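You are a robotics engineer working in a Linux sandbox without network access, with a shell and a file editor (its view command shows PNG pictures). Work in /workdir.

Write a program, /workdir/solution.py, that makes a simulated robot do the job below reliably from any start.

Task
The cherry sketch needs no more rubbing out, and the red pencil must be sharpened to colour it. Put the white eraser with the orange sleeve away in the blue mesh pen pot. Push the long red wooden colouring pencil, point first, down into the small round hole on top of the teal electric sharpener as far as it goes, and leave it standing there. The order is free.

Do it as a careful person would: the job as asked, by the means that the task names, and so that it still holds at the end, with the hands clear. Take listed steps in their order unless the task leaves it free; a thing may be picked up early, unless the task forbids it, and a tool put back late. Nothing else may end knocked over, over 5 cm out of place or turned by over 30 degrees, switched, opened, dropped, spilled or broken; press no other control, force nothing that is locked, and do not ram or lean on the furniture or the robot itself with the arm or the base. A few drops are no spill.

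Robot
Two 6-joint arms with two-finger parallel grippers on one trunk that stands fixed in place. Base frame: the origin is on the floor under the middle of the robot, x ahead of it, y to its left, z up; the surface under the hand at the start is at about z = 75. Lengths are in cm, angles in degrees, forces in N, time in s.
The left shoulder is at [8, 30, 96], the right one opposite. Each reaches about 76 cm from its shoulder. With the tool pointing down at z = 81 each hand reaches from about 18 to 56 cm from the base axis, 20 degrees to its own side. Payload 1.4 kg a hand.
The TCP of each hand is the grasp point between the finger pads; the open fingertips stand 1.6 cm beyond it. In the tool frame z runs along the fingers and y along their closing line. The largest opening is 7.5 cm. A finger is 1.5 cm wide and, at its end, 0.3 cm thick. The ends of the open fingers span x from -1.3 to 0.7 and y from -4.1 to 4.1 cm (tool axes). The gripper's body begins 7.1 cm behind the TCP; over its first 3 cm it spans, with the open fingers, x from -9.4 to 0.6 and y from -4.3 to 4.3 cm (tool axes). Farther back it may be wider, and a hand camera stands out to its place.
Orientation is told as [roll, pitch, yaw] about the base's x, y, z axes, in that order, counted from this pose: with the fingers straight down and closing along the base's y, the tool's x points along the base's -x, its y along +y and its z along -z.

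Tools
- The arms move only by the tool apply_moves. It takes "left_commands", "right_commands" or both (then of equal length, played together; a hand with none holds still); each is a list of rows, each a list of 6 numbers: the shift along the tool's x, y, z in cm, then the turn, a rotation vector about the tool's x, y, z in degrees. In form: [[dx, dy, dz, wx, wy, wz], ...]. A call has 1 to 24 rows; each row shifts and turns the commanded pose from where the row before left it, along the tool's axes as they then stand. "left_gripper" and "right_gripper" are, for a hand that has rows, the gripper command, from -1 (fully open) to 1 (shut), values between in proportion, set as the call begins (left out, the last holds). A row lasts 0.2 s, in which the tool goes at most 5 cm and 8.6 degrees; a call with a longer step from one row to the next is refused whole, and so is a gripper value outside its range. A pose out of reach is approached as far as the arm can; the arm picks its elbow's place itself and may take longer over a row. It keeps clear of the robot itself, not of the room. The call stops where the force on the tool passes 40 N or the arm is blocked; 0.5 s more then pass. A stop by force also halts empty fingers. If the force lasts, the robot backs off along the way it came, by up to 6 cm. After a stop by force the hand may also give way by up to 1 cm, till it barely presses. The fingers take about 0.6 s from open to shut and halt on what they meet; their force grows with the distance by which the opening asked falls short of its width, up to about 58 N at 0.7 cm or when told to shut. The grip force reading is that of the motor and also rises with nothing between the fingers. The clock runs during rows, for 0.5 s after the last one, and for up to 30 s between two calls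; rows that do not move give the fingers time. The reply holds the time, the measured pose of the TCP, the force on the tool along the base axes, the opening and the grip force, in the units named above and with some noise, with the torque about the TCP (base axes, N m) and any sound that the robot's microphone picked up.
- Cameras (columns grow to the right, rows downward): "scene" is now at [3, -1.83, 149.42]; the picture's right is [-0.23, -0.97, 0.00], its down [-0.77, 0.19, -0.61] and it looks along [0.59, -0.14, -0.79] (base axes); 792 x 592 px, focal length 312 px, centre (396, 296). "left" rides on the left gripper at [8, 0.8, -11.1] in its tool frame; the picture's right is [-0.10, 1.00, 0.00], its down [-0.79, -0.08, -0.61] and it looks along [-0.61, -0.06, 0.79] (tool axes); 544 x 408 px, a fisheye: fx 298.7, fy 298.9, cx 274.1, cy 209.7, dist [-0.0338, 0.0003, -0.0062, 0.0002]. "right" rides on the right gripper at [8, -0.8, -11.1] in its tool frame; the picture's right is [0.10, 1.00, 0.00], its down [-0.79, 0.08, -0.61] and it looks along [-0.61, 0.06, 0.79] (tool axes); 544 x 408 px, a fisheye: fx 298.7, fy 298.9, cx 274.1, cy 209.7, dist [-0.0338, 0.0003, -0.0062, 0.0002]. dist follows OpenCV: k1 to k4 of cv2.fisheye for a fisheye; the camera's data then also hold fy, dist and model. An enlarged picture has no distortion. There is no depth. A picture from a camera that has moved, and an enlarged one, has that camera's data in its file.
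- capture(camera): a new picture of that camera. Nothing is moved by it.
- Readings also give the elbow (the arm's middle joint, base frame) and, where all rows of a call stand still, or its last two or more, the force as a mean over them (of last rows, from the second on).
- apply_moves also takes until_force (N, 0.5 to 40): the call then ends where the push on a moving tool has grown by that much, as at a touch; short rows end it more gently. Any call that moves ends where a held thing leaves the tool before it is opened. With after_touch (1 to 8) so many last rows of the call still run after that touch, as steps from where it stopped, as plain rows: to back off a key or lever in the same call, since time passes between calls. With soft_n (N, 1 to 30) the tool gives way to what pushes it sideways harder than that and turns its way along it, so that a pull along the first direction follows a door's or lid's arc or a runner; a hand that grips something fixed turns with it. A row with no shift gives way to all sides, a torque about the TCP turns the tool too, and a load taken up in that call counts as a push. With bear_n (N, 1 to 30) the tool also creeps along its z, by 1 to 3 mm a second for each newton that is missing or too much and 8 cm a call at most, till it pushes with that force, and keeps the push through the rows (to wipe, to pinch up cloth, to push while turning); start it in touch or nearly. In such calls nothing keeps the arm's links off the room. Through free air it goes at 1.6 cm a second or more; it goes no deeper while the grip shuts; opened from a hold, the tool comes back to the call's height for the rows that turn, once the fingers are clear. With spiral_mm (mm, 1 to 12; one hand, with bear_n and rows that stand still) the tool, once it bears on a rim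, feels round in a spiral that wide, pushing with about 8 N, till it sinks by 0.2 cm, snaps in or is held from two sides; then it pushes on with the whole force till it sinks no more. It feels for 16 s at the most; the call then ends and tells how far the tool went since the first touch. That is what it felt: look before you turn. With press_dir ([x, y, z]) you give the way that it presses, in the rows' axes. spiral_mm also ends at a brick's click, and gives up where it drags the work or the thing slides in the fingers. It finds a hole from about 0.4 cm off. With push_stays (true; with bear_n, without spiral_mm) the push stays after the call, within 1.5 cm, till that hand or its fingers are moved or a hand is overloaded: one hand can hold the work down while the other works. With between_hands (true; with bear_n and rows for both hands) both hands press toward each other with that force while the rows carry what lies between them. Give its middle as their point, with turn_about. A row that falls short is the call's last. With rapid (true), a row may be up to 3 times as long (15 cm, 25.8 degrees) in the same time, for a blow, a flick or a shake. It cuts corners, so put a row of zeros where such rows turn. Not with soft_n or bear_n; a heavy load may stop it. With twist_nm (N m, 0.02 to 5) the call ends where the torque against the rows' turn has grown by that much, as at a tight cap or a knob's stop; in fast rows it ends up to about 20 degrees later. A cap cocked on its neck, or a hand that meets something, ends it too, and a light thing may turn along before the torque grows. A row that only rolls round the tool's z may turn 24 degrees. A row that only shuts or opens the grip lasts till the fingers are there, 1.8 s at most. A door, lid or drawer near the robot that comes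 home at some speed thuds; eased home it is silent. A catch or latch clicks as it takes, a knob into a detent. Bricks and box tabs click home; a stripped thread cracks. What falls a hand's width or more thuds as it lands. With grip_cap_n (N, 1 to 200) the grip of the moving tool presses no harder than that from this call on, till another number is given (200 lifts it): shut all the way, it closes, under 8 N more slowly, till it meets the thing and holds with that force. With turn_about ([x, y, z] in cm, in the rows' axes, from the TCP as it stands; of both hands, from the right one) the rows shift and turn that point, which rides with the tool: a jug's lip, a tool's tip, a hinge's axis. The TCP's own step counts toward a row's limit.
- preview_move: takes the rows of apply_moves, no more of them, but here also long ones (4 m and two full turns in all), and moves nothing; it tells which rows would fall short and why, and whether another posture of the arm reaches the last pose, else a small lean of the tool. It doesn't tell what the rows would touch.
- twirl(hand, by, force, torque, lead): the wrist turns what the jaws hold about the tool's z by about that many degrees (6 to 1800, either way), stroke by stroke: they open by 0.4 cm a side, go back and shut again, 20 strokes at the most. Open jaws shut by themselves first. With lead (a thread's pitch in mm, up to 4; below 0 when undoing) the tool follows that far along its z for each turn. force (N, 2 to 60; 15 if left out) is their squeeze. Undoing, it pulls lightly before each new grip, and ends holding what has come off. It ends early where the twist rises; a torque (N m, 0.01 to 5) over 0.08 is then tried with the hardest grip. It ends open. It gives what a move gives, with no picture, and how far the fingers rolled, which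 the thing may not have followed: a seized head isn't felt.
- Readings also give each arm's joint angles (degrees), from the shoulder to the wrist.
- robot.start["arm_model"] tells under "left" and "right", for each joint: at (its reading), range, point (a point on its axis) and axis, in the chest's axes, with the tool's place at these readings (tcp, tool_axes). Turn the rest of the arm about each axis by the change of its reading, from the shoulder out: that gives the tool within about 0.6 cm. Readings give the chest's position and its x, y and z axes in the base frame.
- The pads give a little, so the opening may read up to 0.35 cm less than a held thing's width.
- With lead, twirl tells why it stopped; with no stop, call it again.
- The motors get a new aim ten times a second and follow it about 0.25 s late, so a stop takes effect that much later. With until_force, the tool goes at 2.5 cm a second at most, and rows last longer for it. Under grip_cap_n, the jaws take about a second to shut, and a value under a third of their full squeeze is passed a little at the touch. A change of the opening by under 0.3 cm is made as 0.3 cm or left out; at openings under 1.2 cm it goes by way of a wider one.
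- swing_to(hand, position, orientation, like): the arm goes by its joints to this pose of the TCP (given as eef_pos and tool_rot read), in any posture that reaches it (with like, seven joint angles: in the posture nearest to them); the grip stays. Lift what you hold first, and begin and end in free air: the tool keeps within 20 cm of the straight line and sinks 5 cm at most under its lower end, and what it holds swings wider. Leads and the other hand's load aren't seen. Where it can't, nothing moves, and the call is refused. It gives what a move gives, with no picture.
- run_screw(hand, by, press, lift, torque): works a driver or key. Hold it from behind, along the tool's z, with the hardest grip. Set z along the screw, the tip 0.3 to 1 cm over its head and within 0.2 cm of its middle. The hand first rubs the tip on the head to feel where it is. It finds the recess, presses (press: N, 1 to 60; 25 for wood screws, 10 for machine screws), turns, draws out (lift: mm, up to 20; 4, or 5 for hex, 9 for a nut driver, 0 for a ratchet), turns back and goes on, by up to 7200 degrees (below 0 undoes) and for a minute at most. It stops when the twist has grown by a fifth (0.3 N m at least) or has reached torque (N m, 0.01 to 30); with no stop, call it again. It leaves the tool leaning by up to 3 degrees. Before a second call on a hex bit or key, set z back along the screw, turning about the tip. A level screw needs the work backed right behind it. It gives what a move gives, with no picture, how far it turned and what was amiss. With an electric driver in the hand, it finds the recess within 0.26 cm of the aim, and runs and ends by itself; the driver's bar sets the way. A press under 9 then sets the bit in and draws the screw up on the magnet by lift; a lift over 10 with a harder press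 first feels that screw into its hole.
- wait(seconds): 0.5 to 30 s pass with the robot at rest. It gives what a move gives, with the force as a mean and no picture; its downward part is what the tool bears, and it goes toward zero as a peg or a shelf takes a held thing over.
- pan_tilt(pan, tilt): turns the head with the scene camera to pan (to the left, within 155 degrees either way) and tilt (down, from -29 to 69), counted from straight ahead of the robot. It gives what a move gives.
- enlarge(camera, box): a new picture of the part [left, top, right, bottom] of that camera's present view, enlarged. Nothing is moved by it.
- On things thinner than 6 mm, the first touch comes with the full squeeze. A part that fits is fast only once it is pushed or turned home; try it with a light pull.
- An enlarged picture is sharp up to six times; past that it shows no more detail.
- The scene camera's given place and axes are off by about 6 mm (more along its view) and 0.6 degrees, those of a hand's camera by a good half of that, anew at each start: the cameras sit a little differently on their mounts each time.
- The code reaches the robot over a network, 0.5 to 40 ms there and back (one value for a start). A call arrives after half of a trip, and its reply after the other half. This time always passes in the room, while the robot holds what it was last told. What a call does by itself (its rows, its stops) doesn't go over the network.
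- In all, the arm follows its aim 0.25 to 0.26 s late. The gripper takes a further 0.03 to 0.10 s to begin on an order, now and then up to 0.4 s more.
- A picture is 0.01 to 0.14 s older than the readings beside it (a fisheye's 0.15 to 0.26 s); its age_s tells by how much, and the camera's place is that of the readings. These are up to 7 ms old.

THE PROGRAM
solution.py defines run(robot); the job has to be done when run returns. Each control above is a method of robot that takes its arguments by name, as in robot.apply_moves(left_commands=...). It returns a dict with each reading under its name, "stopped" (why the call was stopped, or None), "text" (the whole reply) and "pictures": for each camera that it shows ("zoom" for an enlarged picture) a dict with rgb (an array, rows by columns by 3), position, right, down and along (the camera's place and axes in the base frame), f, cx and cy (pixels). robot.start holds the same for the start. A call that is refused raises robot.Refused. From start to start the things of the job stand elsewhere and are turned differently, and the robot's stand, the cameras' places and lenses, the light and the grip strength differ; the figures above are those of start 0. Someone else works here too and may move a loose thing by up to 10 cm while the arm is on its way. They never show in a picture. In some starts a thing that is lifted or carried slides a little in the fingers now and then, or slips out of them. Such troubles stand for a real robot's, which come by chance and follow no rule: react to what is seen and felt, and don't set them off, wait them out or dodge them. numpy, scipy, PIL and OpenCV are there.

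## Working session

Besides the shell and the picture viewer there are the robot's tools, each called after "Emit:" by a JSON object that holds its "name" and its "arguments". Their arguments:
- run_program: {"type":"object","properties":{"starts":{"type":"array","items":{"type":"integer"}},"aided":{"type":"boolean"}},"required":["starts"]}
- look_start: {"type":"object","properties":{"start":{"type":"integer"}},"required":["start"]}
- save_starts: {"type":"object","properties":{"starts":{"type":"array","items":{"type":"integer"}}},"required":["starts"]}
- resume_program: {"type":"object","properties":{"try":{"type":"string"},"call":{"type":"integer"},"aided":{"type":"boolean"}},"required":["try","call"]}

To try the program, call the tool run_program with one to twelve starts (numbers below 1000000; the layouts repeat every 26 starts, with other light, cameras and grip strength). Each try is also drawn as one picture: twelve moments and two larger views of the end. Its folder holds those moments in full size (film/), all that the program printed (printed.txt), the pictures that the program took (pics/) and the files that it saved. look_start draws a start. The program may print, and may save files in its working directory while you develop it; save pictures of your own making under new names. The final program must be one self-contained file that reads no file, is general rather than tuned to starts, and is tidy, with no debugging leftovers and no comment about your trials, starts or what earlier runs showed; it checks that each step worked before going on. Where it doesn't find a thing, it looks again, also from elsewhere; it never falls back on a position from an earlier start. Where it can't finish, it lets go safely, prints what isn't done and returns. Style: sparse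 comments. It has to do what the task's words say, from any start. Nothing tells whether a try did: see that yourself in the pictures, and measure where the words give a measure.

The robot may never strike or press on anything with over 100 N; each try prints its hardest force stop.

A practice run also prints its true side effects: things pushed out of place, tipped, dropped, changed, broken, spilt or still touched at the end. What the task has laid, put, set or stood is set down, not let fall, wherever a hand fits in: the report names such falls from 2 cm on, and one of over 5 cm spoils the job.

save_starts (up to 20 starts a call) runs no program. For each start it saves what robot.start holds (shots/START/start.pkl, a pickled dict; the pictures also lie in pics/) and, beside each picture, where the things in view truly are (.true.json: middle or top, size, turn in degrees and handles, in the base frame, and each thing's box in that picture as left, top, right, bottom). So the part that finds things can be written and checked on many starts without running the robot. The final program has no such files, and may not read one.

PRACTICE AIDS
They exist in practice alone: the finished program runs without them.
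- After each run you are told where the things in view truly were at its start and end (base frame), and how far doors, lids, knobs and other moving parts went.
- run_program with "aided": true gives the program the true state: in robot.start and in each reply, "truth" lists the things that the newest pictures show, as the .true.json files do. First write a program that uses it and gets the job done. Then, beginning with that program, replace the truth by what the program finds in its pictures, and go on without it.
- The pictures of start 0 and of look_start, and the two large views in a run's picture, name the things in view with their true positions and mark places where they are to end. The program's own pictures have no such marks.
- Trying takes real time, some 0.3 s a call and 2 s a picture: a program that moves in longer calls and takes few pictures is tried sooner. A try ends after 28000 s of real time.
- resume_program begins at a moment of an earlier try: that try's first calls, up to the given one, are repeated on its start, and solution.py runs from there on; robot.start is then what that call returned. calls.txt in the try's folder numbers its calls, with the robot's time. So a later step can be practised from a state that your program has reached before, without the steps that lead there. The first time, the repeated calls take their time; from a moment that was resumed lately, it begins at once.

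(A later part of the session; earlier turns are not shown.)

View /workdir/v/a.png

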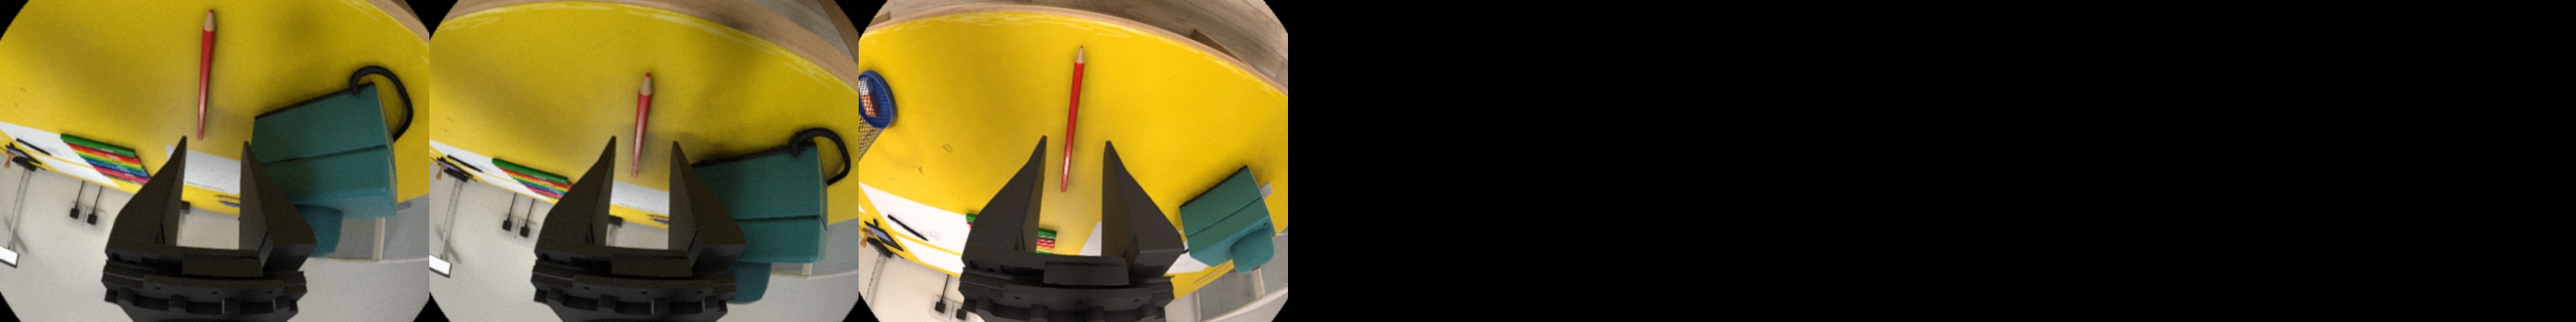

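```bash
cd /workdir && wc -l src/*.py && cat src/a_geom.py && cat src/c_rig.py
```

```text
  218 src/a_geom.py
  391 src/b_see.py
  212 src/c_rig.py
  209 src/d_plan.py
   27 src/dbg.py
  471 src/e_job.py
 1528 total
"""Puts the eraser in the pen pot and stands the red pencil in the sharpener.

Lengths are in cm. A pose is a pair (TCP position, matrix whose columns are the tool's axes).
"""
from collections import namedtuple

import cv2
import numpy as np
from scipy.optimize import least_squares
from scipy.spatial import cKDTree
from scipy.spatial.distance import cdist
from scipy.spatial.transform import Rotation

SIDE = {"left": 1, "right": -1}
OTHER = {"left": "right", "right": "left"}
UP = np.array([0.0, 0.0, 1.0])
FLAT = np.array([1.0, 1.0, 0.0])
DESK = 75.0
FINGERTIP = np.array([0.0, 0.0, 1.6])
CAMERA_AXIS = np.array([-0.61, 0.0, 0.79])
FULL_OPENING = 7.5

PENCIL_LENGTH, PENCIL_CONE = 17.1, 1.7
PENCIL_SIZE = (PENCIL_LENGTH, 0.75, 0.75)
ERASER_SIZE, ERASER_ON_EDGE, SLEEVE_LENGTH = (5.0, 2.1, 1.2), (5.0, 1.2, 2.1), 3.2
POT_RADIUS, POT_RIM, POT_HEIGHT = 4.0, 0.4, 9.8
FUNNEL_RADIUS, SHARPENER_HEIGHT, BORE_DEPTH = 1.0, 11.8, 3.8

# A pencil or an eraser; "along" runs toward the pencil's point or the eraser's bare end.
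Bar = namedtuple("Bar", "centre along size down", defaults=[-UP])
Sharpener = namedtuple("Sharpener", "mouth facing")


class Trouble(Exception):
    """A step did not work and has to be tried anew."""


# ---------------------------------------------------------------- geometry

def unit(v):
    v = np.asarray(v, float)
    return v / np.linalg.norm(v, axis=-1, keepdims=True)


def norm(v):
    return np.linalg.norm(v, axis=-1)


def heading(degrees):
    a = np.radians(degrees)
    return np.stack([np.cos(a), np.sin(a), np.zeros_like(a)], -1)


def turn(axis, degrees):
    return Rotation.from_rotvec(np.asarray(axis) * np.radians(degrees)[..., None]).as_matrix()


def turn_between(a, b):
    return Rotation.align_vectors([b], [a])[0].as_matrix()


def angle(a, b):
    return np.degrees(np.arccos(np.clip(np.sum(unit(a) * unit(b), -1), -1, 1)))


def turn_size(a, b):
    return np.degrees(Rotation.from_matrix(a.T @ b).magnitude())


def axes(x, z):
    x, z = np.broadcast_arrays(x, unit(z))
    x = unit(x - z * np.sum(x * z, -1, keepdims=True))
    return np.stack([x, np.cross(z, x), z], -1)


def leaning(camera_side, lean):
    """Tool axes with a level closing line, the fingers leaning away from the camera's side."""
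    a = np.radians(lean)[..., None]
    return axes(camera_side * np.cos(a) - UP * np.sin(a), -UP * np.cos(a) - camera_side * np.sin(a))


def grid(*values):
    return [g.ravel() for g in np.meshgrid(*values, indexing="ij")]


def carried(axes_, vectors):
    return np.einsum("...ij,...j->...i", axes_, vectors)


def placed(bar, p, r):
    return Bar(p + r @ bar.centre, r @ bar.along, bar.size, r @ bar.down)


def in_hand(bar, p, r):
    return placed(bar, -r.T @ p, r.T)


def pose_for(held, centre, along, down):
    """The tool pose that puts a held bar at the given place."""
    r = axes(down, along) @ axes(held.down, held.along).T
    return centre - r @ held.centre, r


def point_of(bar):
    return bar.centre + bar.along * bar.size[0] / 2


def segment_distance(points, a, b):
    share = np.clip((points - a) @ (b - a) / ((b - a) @ (b - a)), 0, 1)
    return norm(points - a - share[..., None] * (b - a))


# ---------------------------------------------------------------- arm model

X, Y, Z = np.eye(3)
JOINT_LOW = np.array([-145.0, -88, 2, -88, -88, -118])
JOINT_HIGH = np.array([145.0, 118, 175, 88, 88, 118])
UPPER_ARM, FOREARM, WRIST_LINK = 26.4, np.array([-6.0, 0, 24.5]), 7.4
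WRIST_TO_TCP = np.array([4.4, 0, 16.63])
LINK_RADII = np.array([6.0, 4.5, 4, 4, 4.5, 4, 4])
FINGER_BALLS = 64


def shoulder(hand):
    return np.array([6.0, 30.0 * SIDE[hand], 96.0])


def chain(hand, q):
    """The TCP pose at joint angles q, and the centres of balls that cover the arm's links."""
    r = turn(Z, q[..., 0])
    root = shoulder(hand) + 2 * r[..., 0]
    r = r @ turn(Y, q[..., 1])
    elbow = root + UPPER_ARM * r[..., 2]
    r = r @ turn(Y, q[..., 2])
    pitch = elbow + r @ FOREARM
    r = r @ turn(Y, q[..., 3])
    wrist = pitch + WRIST_LINK * r[..., 2]
    balls = [elbow + (pitch - elbow) * t for t in (0, 0.25, 0.5, 0.75, 1)] + [wrist, wrist - 6 * r[..., 0]]
    r = r @ turn(X, q[..., 4]) @ turn(Z, q[..., 5])
    return wrist + r @ WRIST_TO_TCP, r, np.stack(balls, -2)


def joints(hand, p, r):
    """Joint angles for poses, and the degrees to spare before a limit or the stretched elbow."""
    w = p - r @ WRIST_TO_TCP - shoulder(hand)
    yaw = np.degrees(np.arctan2(w[..., 1], w[..., 0]))
    m = turn(Z, -yaw) @ r
    pitch = (np.arctan2(m[..., 0, 2], m[..., 2, 2]) + 1) % (2 * np.pi) - 1
    out = np.hypot(w[..., 0], w[..., 1]) - 2 - WRIST_LINK * np.sin(pitch)
    high = w[..., 2] - WRIST_LINK * np.cos(pitch)
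    fore = norm(FOREARM)
    cos = (out ** 2 + high ** 2 - UPPER_ARM ** 2 - fore ** 2) / (2 * UPPER_ARM * fore)
    bend = np.arccos(np.clip(cos, -1, 1))
    lift = np.arctan2(out, high) - np.arctan2(fore * np.sin(bend), UPPER_ARM + fore * np.cos(bend))
    elbow = bend + np.arctan2(-FOREARM[0], FOREARM[2])
    rest = [lift, elbow, pitch - lift - elbow, -np.arcsin(np.clip(m[..., 1, 2], -1, 1)),
            np.arctan2(m[..., 1, 0], m[..., 1, 1])]
    q = np.stack([yaw, *np.degrees(rest)], -1)
    spare = np.minimum(q - JOINT_LOW, JOINT_HIGH - q).min(-1)
    spare = np.minimum(spare, 78 - np.abs(q[..., 4]))
    return q, np.minimum(spare, 0.6 * (np.degrees(bend) - 10))


def camera_place(hand):
    return np.array([8.0, 0.8 * SIDE[hand], -11.1])


def hand_balls(hand, opening):
    """Rows of x, y, z and radius in the tool frame. The first FINGER_BALLS rows are the fingers."""
    balls = []
    for depth in (0.2, 1, 2, 3, 4, 5, 6, 7.5):
        radius = min(0.15 + 0.025 * depth + 0.02 * depth ** 2, 1.35)
        back = -0.7 - 0.85 * depth if depth < 7 else -9.4
        balls += [[x, side * (opening / 2 + radius), FINGERTIP[2] - depth, radius]
                  for x in np.linspace(0.6 - radius, back + radius, 4) for side in (-1, 1)]
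    balls += [[x, y, -8.6, 1.8] for x in (-8, -4.4, -0.8) for y in (-3, 0, 3)]
    balls += [[-4.4, 0, z, 3.2] for z in (-11.5, -14.5)]
    balls += [[x, 0.4 * SIDE[hand], -12.2, 0.8] for x in (0, 2, 4, 6)]
    return np.array(balls + [[8.5, 0.8 * SIDE[hand], -11.8, 1.5]])


def bar_balls(bar):
    radius = max(bar.size[1:]) / 2 + 0.05
    steps = np.linspace(-1, 1, int(bar.size[0])) * (bar.size[0] / 2 - 0.7 * radius)
    return np.c_[bar.centre + np.outer(steps, bar.along), np.full(len(steps), radius)]


def tool_balls(hand, p, r, opening, held=None):
    """Centres and radii of the balls of hand and load in the base frame."""
    balls = hand_balls(hand, opening)
    if held:
        balls = np.vstack([balls, bar_balls(held)])
    return p[..., None, :] + balls[:, :3] @ np.swapaxes(r, -1, -2), balls[:, 3]


def arm_balls(hand, q, opening, held=None):
    p, r, links = chain(hand, q)
    centres, radii = tool_balls(hand, p, r, opening, held)
    return np.concatenate([centres, links], -2), np.concatenate([radii, LINK_RADII])


def ball_gap(a, b):
    return (cdist(a[0], b[0]) - a[1][:, None] - b[1]).min()


def sight_gap(eye, targets, centres, radii):
    """How far the balls keep from the lines of sight."""
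    return np.min([(segment_distance(centres, eye, target) - radii).min(-1) for target in targets], 0)


def outside(*excess):
    """Distance to a solid, given how far a point lies beyond each of its faces."""
    e = np.stack(excess, -1)
    return norm(np.maximum(e, 0)) + np.minimum(e.max(-1), 0)


def drum_distance(points, centre, radius, height):
    return outside(norm((points - centre) * FLAT) - radius, points[..., 2] - DESK - height)


# ---------------------------------------------------------------- moving

EMPTY_GRIP = 0.15


class Room:
    """What is known to stand and lie on the desk."""

    def __init__(self):
        self.pot = None
        self.sharpener = None
        self.pencil_stands = False
        self.clutter = np.empty((0, 3))
        self.eye = None
        self.front = None

    @property
    def middle(self):
        """A place on the desk that both arms reach, away from its edge."""
        return np.array([np.clip(self.front + 11, 46, 52), -2.0, DESK])

    def shift(self, by):
        self.clutter = self.clutter + by
        if self.pot is not None:
            self.pot = self.pot + by
        if self.sharpener:
            self.sharpener = self.sharpener._replace(mouth=self.sharpener.mouth + by)

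    def gaps(self, centres, radii, without=None):
        """The distance of each ball from the nearest standing thing."""
        gap = np.full(centres.shape[:-1], 50.0)
        if self.pot is not None and without != "pot":
            gap = np.minimum(gap, drum_distance(centres, self.pot, POT_RADIUS, POT_HEIGHT))
        if self.sharpener:
            mouth, facing = self.sharpener
            along, across = (centres - mouth) @ facing, np.abs((centres - mouth) @ np.cross(UP, facing))
            body = outside(np.abs(along + 1.8) - 5.5, across - 4.2, centres[..., 2] - DESK - 8.6)
            tray = outside(np.abs(along - 4) - 1.5, across - 2, centres[..., 2] - DESK - 4.6)
            gap = np.minimum.reduce([gap, body, tray, drum_distance(centres, mouth, 3.0, SHARPENER_HEIGHT)])
            if self.pencil_stands:
                top = SHARPENER_HEIGHT - BORE_DEPTH + PENCIL_LENGTH
                gap = np.minimum(gap, drum_distance(centres, mouth, 1.5, top))
        return gap - radii

    def clutter_gaps(self, centres, radii, apart_from=None):
        """The distance of each ball from the low things on the desk."""
        cells = self.clutter
        if apart_from:
            ends = point_of(apart_from), 2 * apart_from.centre - point_of(apart_from)
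            cells = cells[segment_distance(cells, *ends) > max(apart_from.size[1:]) / 2 + 1.0]
        return cKDTree(cells).query(centres, distance_upper_bound=8)[0] - radii - 0.5


class Arm:
    """One arm: its readings, the pose last commanded, and moves that keep clear of the room."""

    def __init__(self, robot, readings, room, name):
        self.robot, self.readings, self.room, self.name = robot, readings, room, name
        self.aim = self.pose
        self.opening = FULL_OPENING
        self.held = None
        self.partner = None
        self.failed_grasps = []
        self.sag = 0.0  # how much lower than read the fingers are, as felt on the desk

    @property
    def pose(self):
        rot = Rotation.from_euler("xyz", self.readings[self.name + "_tool_rot"], degrees=True)
        return np.array(self.readings[self.name + "_eef_pos"]), rot.as_matrix() @ np.diag([-1.0, 1, -1])

    @property
    def height(self):
        return self.pose[0][2]

    @property
    def lag(self):
        return self.height - self.aim[0][2]

    @property
    def width(self):
        return self.readings[self.name + "_gripper_width"]

    def balls(self, q=None):
        q = joints(self.name, *self.pose)[0] if q is None else q
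        return arm_balls(self.name, q, self.opening, self.held)

    def play(self, poses, **options):
        """Sends the arm through the poses."""
        for first in range(0, len(poses), 24):
            chunk = poses[first:first + 24]
            rows = [[*(r0.T @ (p - p0)), *Rotation.from_matrix(r0.T @ r).as_rotvec(degrees=True)]
                    for (p0, r0), (p, r) in zip([self.aim, *chunk], chunk)]
            reply = self.robot.apply_moves(**{self.name + "_commands": np.round(rows, 4).tolist()}, **options)
            self.readings.update(reply)
            self.aim = self.pose if reply["stopped"] else chunk[-1]
            trace(self, reply, options)  #DBG
            if self.held and self.width < EMPTY_GRIP:
                raise Trouble("the %s hand has lost what it held" % self.name)
            if reply["stopped"]:
                if norm(self.pose[0] - poses[-1][0]) > 2.0:
                    raise Trouble("the %s arm was stopped: %s" % (self.name, reply["stopped"]))
                return

    def slide(self, p, r=None, step=1.5):
        """Moves the commanded pose along a straight line and lets the arm come to rest."""
        p0, r0 = self.aim
        spin = Rotation.from_matrix(r0.T @ (r0 if r is None else r)).as_rotvec()
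        count = int(max(norm(p - p0) / step, np.degrees(norm(spin)) / 4)) + 1
        shares = [*(np.arange(1, count + 1) / count), 1.0]
        self.play([(p0 + (p - p0) * t, r0 @ Rotation.from_rotvec(spin * t).as_matrix()) for t in shares])

    def shift(self, by, step=1.5):
        self.slide(self.aim[0] + by, step=step)

    def settle(self, p, r=None, within=0.2, tries=4):
        """Brings the measured pose to p, against the sag and friction of the joints."""
        for _ in range(tries):
            miss = p - self.pose[0]
            if norm(miss * [1, 1, 0.4]) < within and r is None:
                return
            aim = self.aim[0] + miss
            self.slide(p + (aim - p) * min(1.0, 3.0 / max(norm(aim - p), 1e-6)), r)
            r = None

    def lower(self, expected, doubt):
        """Goes straight down until the hand is held up. Returns how far above the expected height that was."""
        line, free_lag = self.pose[0], 0.5
        while self.height > expected - doubt - 0.5:
            before = self.height
            step = np.clip(before - expected - 0.8, 0.7, 1.6)
            self.shift(0.6 * (line - self.pose[0]) * FLAT - UP * step, 0.6)
            if before - self.height > 0.7 * step:
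                free_lag = max(0.5, self.lag)
            elif before - self.height < 0.25 and self.lag > free_lag + (1.1 if self.height < expected + doubt else 1.8):
                break
        self.shift(UP * max(0.0, self.lag - free_lag - 0.3))
        log('   lower: off', round(self.height - expected, 2))  #DBG
        return self.height - expected

    def feel_in(self):
        """Pushes the held pencil down while feeling round for the way in."""
        self.readings.update(self.robot.apply_moves(**{self.name + "_commands": [[0.0] * 6] * 3}, bear_n=10, spiral_mm=6,
                                                    press_dir=(-self.aim[1][2]).round(3).tolist()))
        self.aim = self.pose
        trace(self, self.readings, {})  #DBG

    def grip(self, opening):
        self.held = None
        self.play([self.aim] * 4, **{self.name + "_gripper": float(1 - 2 * opening / FULL_OPENING)})
        self.opening = max(opening, self.width)

    def clearance(self, q):
        """For each row of joint angles, the least distance to desk, standing things and other arm."""
        centres, radii = self.balls(q)
        gap = np.minimum(self.room.gaps(centres, radii), centres[..., 2] - radii - DESK).min(-1)
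        other = self.partner.balls()
        return np.minimum(gap, [ball_gap((c, radii), other) for c in centres])

    def route(self, start, goal):
        """A clear chain of joint angles from start to goal."""
        def filled(stops):
            counts = [int(np.abs(b - a).max() / 3) + 2 for a, b in zip(stops, stops[1:])]
            return np.vstack([np.linspace(a, b, n) for a, b, n in zip(stops, stops[1:], counts)])

        def raised(q, height):
            p, r, _ = chain(self.name, q)
            higher, spare = joints(self.name, p + UP * height, r)
            return higher if spare > 0 else q - [0, 1.2 * height, 0, 0, 0, 0]

        heights = sorted(((a, b) for a in (0, 4, 8, 13, 20) for b in (0, 4, 8, 13, 20)), key=sum)
        options = [[start, raised(start, a), raised(goal, b), goal] for a, b in heights]
        rng = np.random.default_rng(0)
        for _ in range(120):
            middle = np.clip(raised((start + goal) / 2, 10) + rng.normal(0, 18, 6), JOINT_LOW, JOINT_HIGH)
            options.append([start, raised(start, rng.uniform(0, 10)), middle, raised(goal, rng.uniform(0, 10)), goal])
        ends = self.clearance(np.array([start, goal]))
        best, best_excess = None, -3.0
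        for stops in options:
            path = filled(stops)
            tcp = chain(self.name, path)[0]
            needed = np.minimum.reduce([np.full(len(path), 3.5), ends[0] - 0.3 + 0.2 * norm(tcp - tcp[0]),
                                        ends[1] - 0.3 + 0.2 * norm(tcp - tcp[-1])])
            gap = self.clearance(path)
            excess = (gap - needed).min()
            if excess >= 0:
                return path
            if excess > best_excess and gap.min() > min(1.5, ends.min() - 0.3):
                best, best_excess = path, excess
        if best is None:
            raise Trouble("no clear way for the %s arm" % self.name)
        return best

    def travel(self, p, r):
        """Goes to a pose by a clear way, starting and ending gently."""
        path = self.route(joints(self.name, *self.aim)[0], joints(self.name, p, r)[0])
        tcp, tool, _ = chain(self.name, path)
        spins = Rotation.from_matrix(np.swapaxes(tool[:-1], 1, 2) @ tool[1:]).magnitude()
        pace = 0.75 if self.held else 1.0
        effort = np.r_[0, np.cumsum(np.maximum(norm(np.diff(tcp, axis=0)) / 4, np.degrees(spins) / 7) / pace + 1e-6)]
        count = int(effort[-1]) + 3
        speed = np.minimum(1, (np.minimum(np.arange(count), np.arange(count)[::-1]) + 0.5) / 2)
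        marks = effort[-1] * np.cumsum(speed) / speed.sum()
        tcp, tool, _ = chain(self.name, np.stack([np.interp(marks, effort, column) for column in path.T], -1))
        self.play([*zip(tcp, tool), (tcp[-1], tool[-1])])

    def park(self):
        """Takes the arm aside, out of the scene camera's view of the desk."""
        p, r, _ = chain(self.name, np.array([28.0 * SIDE[self.name], 8, 105, 47, 0, 0]))
        if norm(p - self.aim[0]) > 1:
            self.travel(p, r)
```

```bash
cd /workdir && cat src/d_plan.py
```

```text
# ---------------------------------------------------------------- planning

Goal = namedtuple("Goal", "cost position axes")
Grasp = namedtuple("Grasp", "cost position axes arm opening held")

GIVER_OFFSET, TAKER_OFFSET = 4.3, -2.0
TAKER_ALONG = np.array([np.cos(np.radians(35)), 0, np.sin(np.radians(35))])
TAKER_HOLD = Bar(-0.5 * Z - TAKER_OFFSET * TAKER_ALONG, TAKER_ALONG, PENCIL_SIZE, Z)
TAKER_OPENING = 4.5
BACK_OFF = np.array([0.2, 0.0, -1.0])
WITHDRAWAL = 8.0


def risk(arm, p, r, opening, held=None, wanted=3.0, without=None):
    """For each pose, a cost that grows near the joints' limits and near things; infinite where it cannot be."""
    q, spare = joints(arm.name, p, r)
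    cost = np.full(len(q), np.inf)
    good = spare > 2
    if good.any():
        centres, radii = arm_balls(arm.name, q[good], opening, held)
        over_desk = (centres[..., 2] - radii - DESK)[:, FINGER_BALLS:].min(-1)
        gap = np.minimum(arm.room.gaps(centres, radii, without).min(-1), over_desk)
        strain = np.maximum(0, 14 - spare[good]) / 3 + 0.7 * np.maximum(0, wanted - gap) ** 2
        cost[good] = np.where(gap > 0.5, strain, np.inf)
    return cost


def cheapest(cost):
    order = np.argsort(cost)
    return order[np.isfinite(cost[order])]


def best_goal(cost, p, r):
    k = np.argmin(cost)
    return Goal(cost[k], p[k], r[k]) if np.isfinite(cost[k]) else None


def cost_of(goal, otherwise):
    return min(goal.cost, otherwise) if goal else otherwise


def desk_grasps(arm, bar, opening, offsets, sides=(0, 180), skews=(0,), tilts=(0,), near=None):
    """Ways to take a lying bar, the best first. Offsets run along the bar from its middle."""
    offset, side, skew, tilt, lean = grid(offsets, sides, skews, tilts, np.arange(-35.0, 56, 5))
    square = leaning(turn(UP, side) @ bar.along, lean)
    r = turn(turn(UP, side + skew) @ bar.along, tilt) @ turn(UP, skew) @ square
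    rise = 0.65 * np.abs(np.sin(np.radians(lean))) + opening / 2 * np.abs(np.sin(np.radians(tilt)))
    p = (bar.centre + np.outer(offset, bar.along)) * FLAT + np.outer(DESK + rise, UP) - r @ FINGERTIP
    cost = ((lean - 12) / 22) ** 2 + (skew / 9) ** 2 + (tilt / 7) ** 2 + (offset - offsets[0]) ** 2
    cost = cost + risk(arm, p, r, opening) + 0.3 * risk(arm, p + 6 * UP, r, opening)
    good = np.isfinite(cost)
    centres, radii = tool_balls(arm.name, p[good], r[good], opening)
    cost[good] += 4 * np.maximum(0, 0.7 - arm.room.clutter_gaps(centres, radii, bar).min(-1, initial=9))
    for failed in arm.failed_grasps:
        cost += 2 * (turn_size(failed, r) < 14)
    if near:
        cost += turn_size(near.axes, r) / 4
    return [Grasp(cost[k], p[k], r[k], arm, opening, in_hand(bar, p[k], square[k])) for k in cheapest(cost)[:12]]


def plan_eraser_grasp(arms, eraser, near=None):
    """A grasp from which the eraser can go into the pot, or else one that can bring it nearer."""
    across, lengthwise = [], []
    for arm in arms:
        for spare, cost in ((3.4, 0), (2.2, 1.5)):
            found = desk_grasps(arm, eraser, eraser.size[1] + spare, (0, -1, 1), (0, 180),
                                (-18, -9, 0, 9, 18), (-14, 0, 14), near)
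            across += [g._replace(cost=g.cost + cost) for g in found[:3]]
        found = desk_grasps(arm, eraser, FULL_OPENING, (0,), (90, 270), (-8, 0, 8), near=near)
        lengthwise += [g._replace(cost=g.cost + 10) for g in found[:1]]
    across = [g._replace(cost=g.cost + cost_of(plan_release(g.arm, g.held), 8)) for g in across]
    return min(across + lengthwise, key=lambda g: g.cost, default=None)


def plan_pencil_grasp(arms, pencil, near=None):
    """A grasp that serves for inserting, or else for handing over, or else for bringing the pencil nearer."""
    options = []
    for arm in arms:
        for opening, cost in ((3.6, 0), (2.4, 1.5)):
            for grasp in desk_grasps(arm, pencil, opening, (-1.5, -3, 0), near=near):
                options.append(grasp._replace(cost=grasp.cost + cost + cost_of(plan_insertion(arm, grasp.held), 15)))
            for grasp in desk_grasps(arm, pencil, opening, (GIVER_OFFSET, 5.2, 3.4), near=near)[:1]:
                later = 2 + cost_of(plan_insertion(arm.partner, TAKER_HOLD), 13)
                options.append(grasp._replace(cost=grasp.cost + cost + later))
            for grasp in desk_grasps(arm, pencil, opening, (0, -2, 2, -4, -6), skews=(-10, 0, 10), near=near)[:1]:
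                options.append(grasp._replace(cost=grasp.cost + cost + 15))
    return min(options, key=lambda g: g.cost, default=None)


def plan_first_look(grasp):
    """A place above all that stands on the desk from which the hand's camera sees the place of the grasp."""
    arm, target = grasp.arm, grasp.position * FLAT + UP * (DESK + 0.5)
    height, back = grid(np.arange(11.0, 19), np.arange(0.0, 14))
    p = grasp.position + np.outer(height, UP) + np.outer(back, unit(grasp.axes[:, 0] * FLAT))
    r = np.broadcast_to(grasp.axes, (len(p), 3, 3))
    camera = p + grasp.axes @ camera_place(arm.name)
    off_axis = angle(target - camera, grasp.axes @ CAMERA_AXIS)
    hidden = arm.room.gaps(np.linspace(target, camera, 16)[2:], 1.0).min(0) < 0
    cost = risk(arm, p, r, grasp.opening, wanted=4.5) + height / 3 + back / 8 + np.maximum(0, off_axis - 20) / 3
    return p[np.argmin(cost + 10 * hidden)]


def plan_rest(arm):
    """A pose that lays the held thing on a free patch in the middle of the desk."""
    x, y, azimuth = grid(np.arange(-6.0, 9, 2), np.arange(-20.0, 21, 2.5), np.arange(0, 360, 15.0))
    centre = arm.room.middle + np.stack([x, y, np.full(len(x), arm.held.size[2] / 2)], -1)
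    p, r = pose_for(arm.held, centre, heading(azimuth), -UP)
    p = p + np.outer(np.maximum(0, DESK + 0.3 - (p + r @ FINGERTIP)[:, 2]), UP)
    cost = (x ** 2 + y ** 2) / 50 + risk(arm, p, r, arm.width + 2, wanted=5) + risk(arm, p + 6 * UP, r, arm.width)
    if arm.held.size == PENCIL_SIZE:
        cost += ((azimuth - 180) / 40) ** 2
    good = np.isfinite(cost)
    centres, radii = tool_balls(arm.name, p[good], r[good], arm.width + 2, arm.held)
    standing = arm.room.gaps(centres, radii).min(-1, initial=9)
    lying = arm.room.clutter_gaps(centres, radii).min(-1, initial=9)
    cost[good] += 2 * np.maximum(0, 4 - standing) ** 2 + 2 * np.maximum(0, 1.5 - lying)
    return best_goal(cost, p, r)


def plan_release(arm, held):
    """The pose that has the eraser deepest in the pot while the opened fingers keep off its wall; or None."""
    opening = held.size[0 if abs(held.along[1]) > 0.7 else 1] + 0.8
    lean, shift, depth = grid(np.arange(-10.0, 51, 5), np.arange(-2.5, 2.6, 0.2), np.arange(1.0, 5.1, 0.33))
    r = leaning(X, lean)
    p = np.outer(shift, X) - np.outer(depth, UP) - r @ FINGERTIP
    centres, radii = tool_balls(arm.name, p, r, opening, held)
    beside = np.abs(norm(centres * FLAT) - POT_RADIUS + POT_RIM / 2) - POT_RIM / 2
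    wall = (outside(beside, centres[..., 2]) - radii).min(-1)
    worth = np.where(wall > 0.5, depth + 4 * np.minimum(wall, 0.9), -np.inf)
    best = [k for k in (np.argmax(np.where(lean == value, worth, -np.inf)) for value in set(lean)) if worth[k] > 0]
    if not best:
        return None
    k, azimuth = grid(best, np.arange(0, 360, 10.0))
    p, r = arm.room.pot + carried(turn(UP, azimuth), p[k]), turn(UP, azimuth) @ r[k]
    cost = risk(arm, p, r, opening, without="pot") + 0.3 * risk(arm, p + 8 * UP, r, opening, without="pot")
    cost += angle(heading(azimuth), shoulder(arm.name) * FLAT - arm.room.pot * FLAT) / 150 + (7.5 - worth[k])
    return best_goal(cost, p, r)


def withdrawn(p, r):
    return p - WITHDRAWAL * unit(r[..., 2] * FLAT) + UP


def plan_insertion(arm, held):
    """The pose that has the held pencil upright with its point at the mouth, in the scene camera's sight; or None."""
    mouth = arm.room.sharpener.mouth
    p, r = pose_for(held, mouth + UP * PENCIL_LENGTH / 2, -UP, heading(np.arange(0, 360, 10.0)))
    deep = p - BORE_DEPTH * UP
    cost = risk(arm, p + 4 * UP, r, 1.0) + risk(arm, deep - UP, r, 5.0) + risk(arm, withdrawn(deep, r), r, 5.0)
    good = np.isfinite(cost)
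    if not good.any():
        return None
    q, spare = joints(arm.name, p[good] + UP, r[good])
    seen = sight_gap(arm.room.eye, [mouth, mouth + 4 * UP, mouth + 7 * UP], *arm_balls(arm.name, q, 1.0))
    cost[good] += np.where(seen > 0.3, 2 * np.maximum(0, 2 - seen), np.inf) + np.maximum(0, 30 - spare) / 15
    return best_goal(cost, p, r)


def plan_handover(giver):
    """The giver's pose for passing the pencil on, and the taker's way of coming at it; or None."""
    taker = giver.partner
    x, y, z, azimuth, dip, roll = grid((-4.0, 0.0, 4.0), (-3.0, 4.0, 11.0), (10.0, 13.0, 16.0, 20.0),
                                       np.arange(0, 360, 15.0), (0, 15, 30, 45), np.arange(-120, 121, 15.0))
    centre = giver.room.middle + np.stack([x, y, z], -1)
    along = heading(azimuth) * np.cos(np.radians(dip))[:, None] - np.outer(np.sin(np.radians(dip)), UP)
    down = carried(turn(along, roll), axes(-UP, along)[..., 0])
    p, r = pose_for(giver.held, centre, along, down)
    from_edge = centre[:, 0] - np.abs(along[:, 0]) * PENCIL_LENGTH / 2 - giver.room.front
    base = np.where(joints(giver.name, p, r)[1] > 6, z / 5 + np.maximum(0, 10 - from_edge) / 3, np.inf)
    k, twist = grid(cheapest(base), (-100, -80, 80, 100))
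    side = carried(turn(along[k], twist), down[k])
    p2, r2 = pose_for(TAKER_HOLD, centre[k], along[k], side)
    kept = joints(taker.name, p2, r2)[1] > 6
    k, side, p2, r2 = k[kept], side[kept], p2[kept], r2[kept]
    cost = base[k] + risk(giver, p[k], r[k], 3.0, giver.held, 5) + risk(taker, p2, r2, TAKER_OPENING, wanted=5)
    cost += risk(taker, p2 + 7 * r2 @ BACK_OFF, r2, TAKER_OPENING, wanted=5)
    cost += risk(giver, p[k] - 5 * r[k][..., 2], r[k], 3.0)
    best, best_cost = None, np.inf
    for i in cheapest(cost)[:300]:
        gap = ball_gap(arm_balls(giver.name, joints(giver.name, p[k[i]], r[k[i]])[0], 3.0),
                       arm_balls(taker.name, joints(taker.name, p2[i], r2[i])[0], TAKER_OPENING))
        total = cost[i] + 2 * max(0, 3.5 - gap)
        if gap > 1.8 and total < best_cost:
            best, best_cost = (p[k[i]], r[k[i]], side[i]), total
    return best


def plan_watch(arm, others):
    """A pose from which the hand's camera sees the mouth from another side than the scene camera; or None."""
    mouth, eye = arm.room.sharpener.mouth, arm.room.eye
    azimuth, rise, distance, swing = grid(np.arange(0, 360, 8.0), (24, 32, 40, 48), (27, 32, 38), (-22, -8, 0, 8, 22))
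    camera = mouth + distance[:, None] * (heading(azimuth) * np.cos(np.radians(rise))[:, None]
                                          + np.outer(np.sin(np.radians(rise)), UP))
    r = leaning(heading(azimuth + swing), 75.0 - rise)
    p = camera - r @ camera_place(arm.name)
    alike = np.abs(heading(azimuth) @ unit((eye - mouth) * FLAT))
    cost = np.where(alike < 0.8, 8 * alike ** 2, np.inf) + ((rise - 32) / 10) ** 2 + (swing / 15) ** 2 + distance / 10
    cost += risk(arm, p, r, FULL_OPENING, wanted=5)
    low = [mouth, mouth + 4 * UP, mouth + 7 * UP]
    whole = low + [mouth + (PENCIL_LENGTH - BORE_DEPTH) * UP]
    for k in cheapest(cost):
        centres, radii = own = arm_balls(arm.name, joints(arm.name, p[k], r[k])[0], FULL_OPENING)
        if (min(ball_gap(own, other) for other in others) > 4.5 and segment_distance(centres, *whole[::3]).min() > 8
                and sight_gap(eye, whole, *own) > 1.5 and sight_gap(camera[k], low, *others[0]) > 1.2
                and sight_gap(camera[k], whole, centres[:FINGER_BALLS], radii[:FINGER_BALLS]) > 1.0):
            return p[k], r[k]
    return None
```

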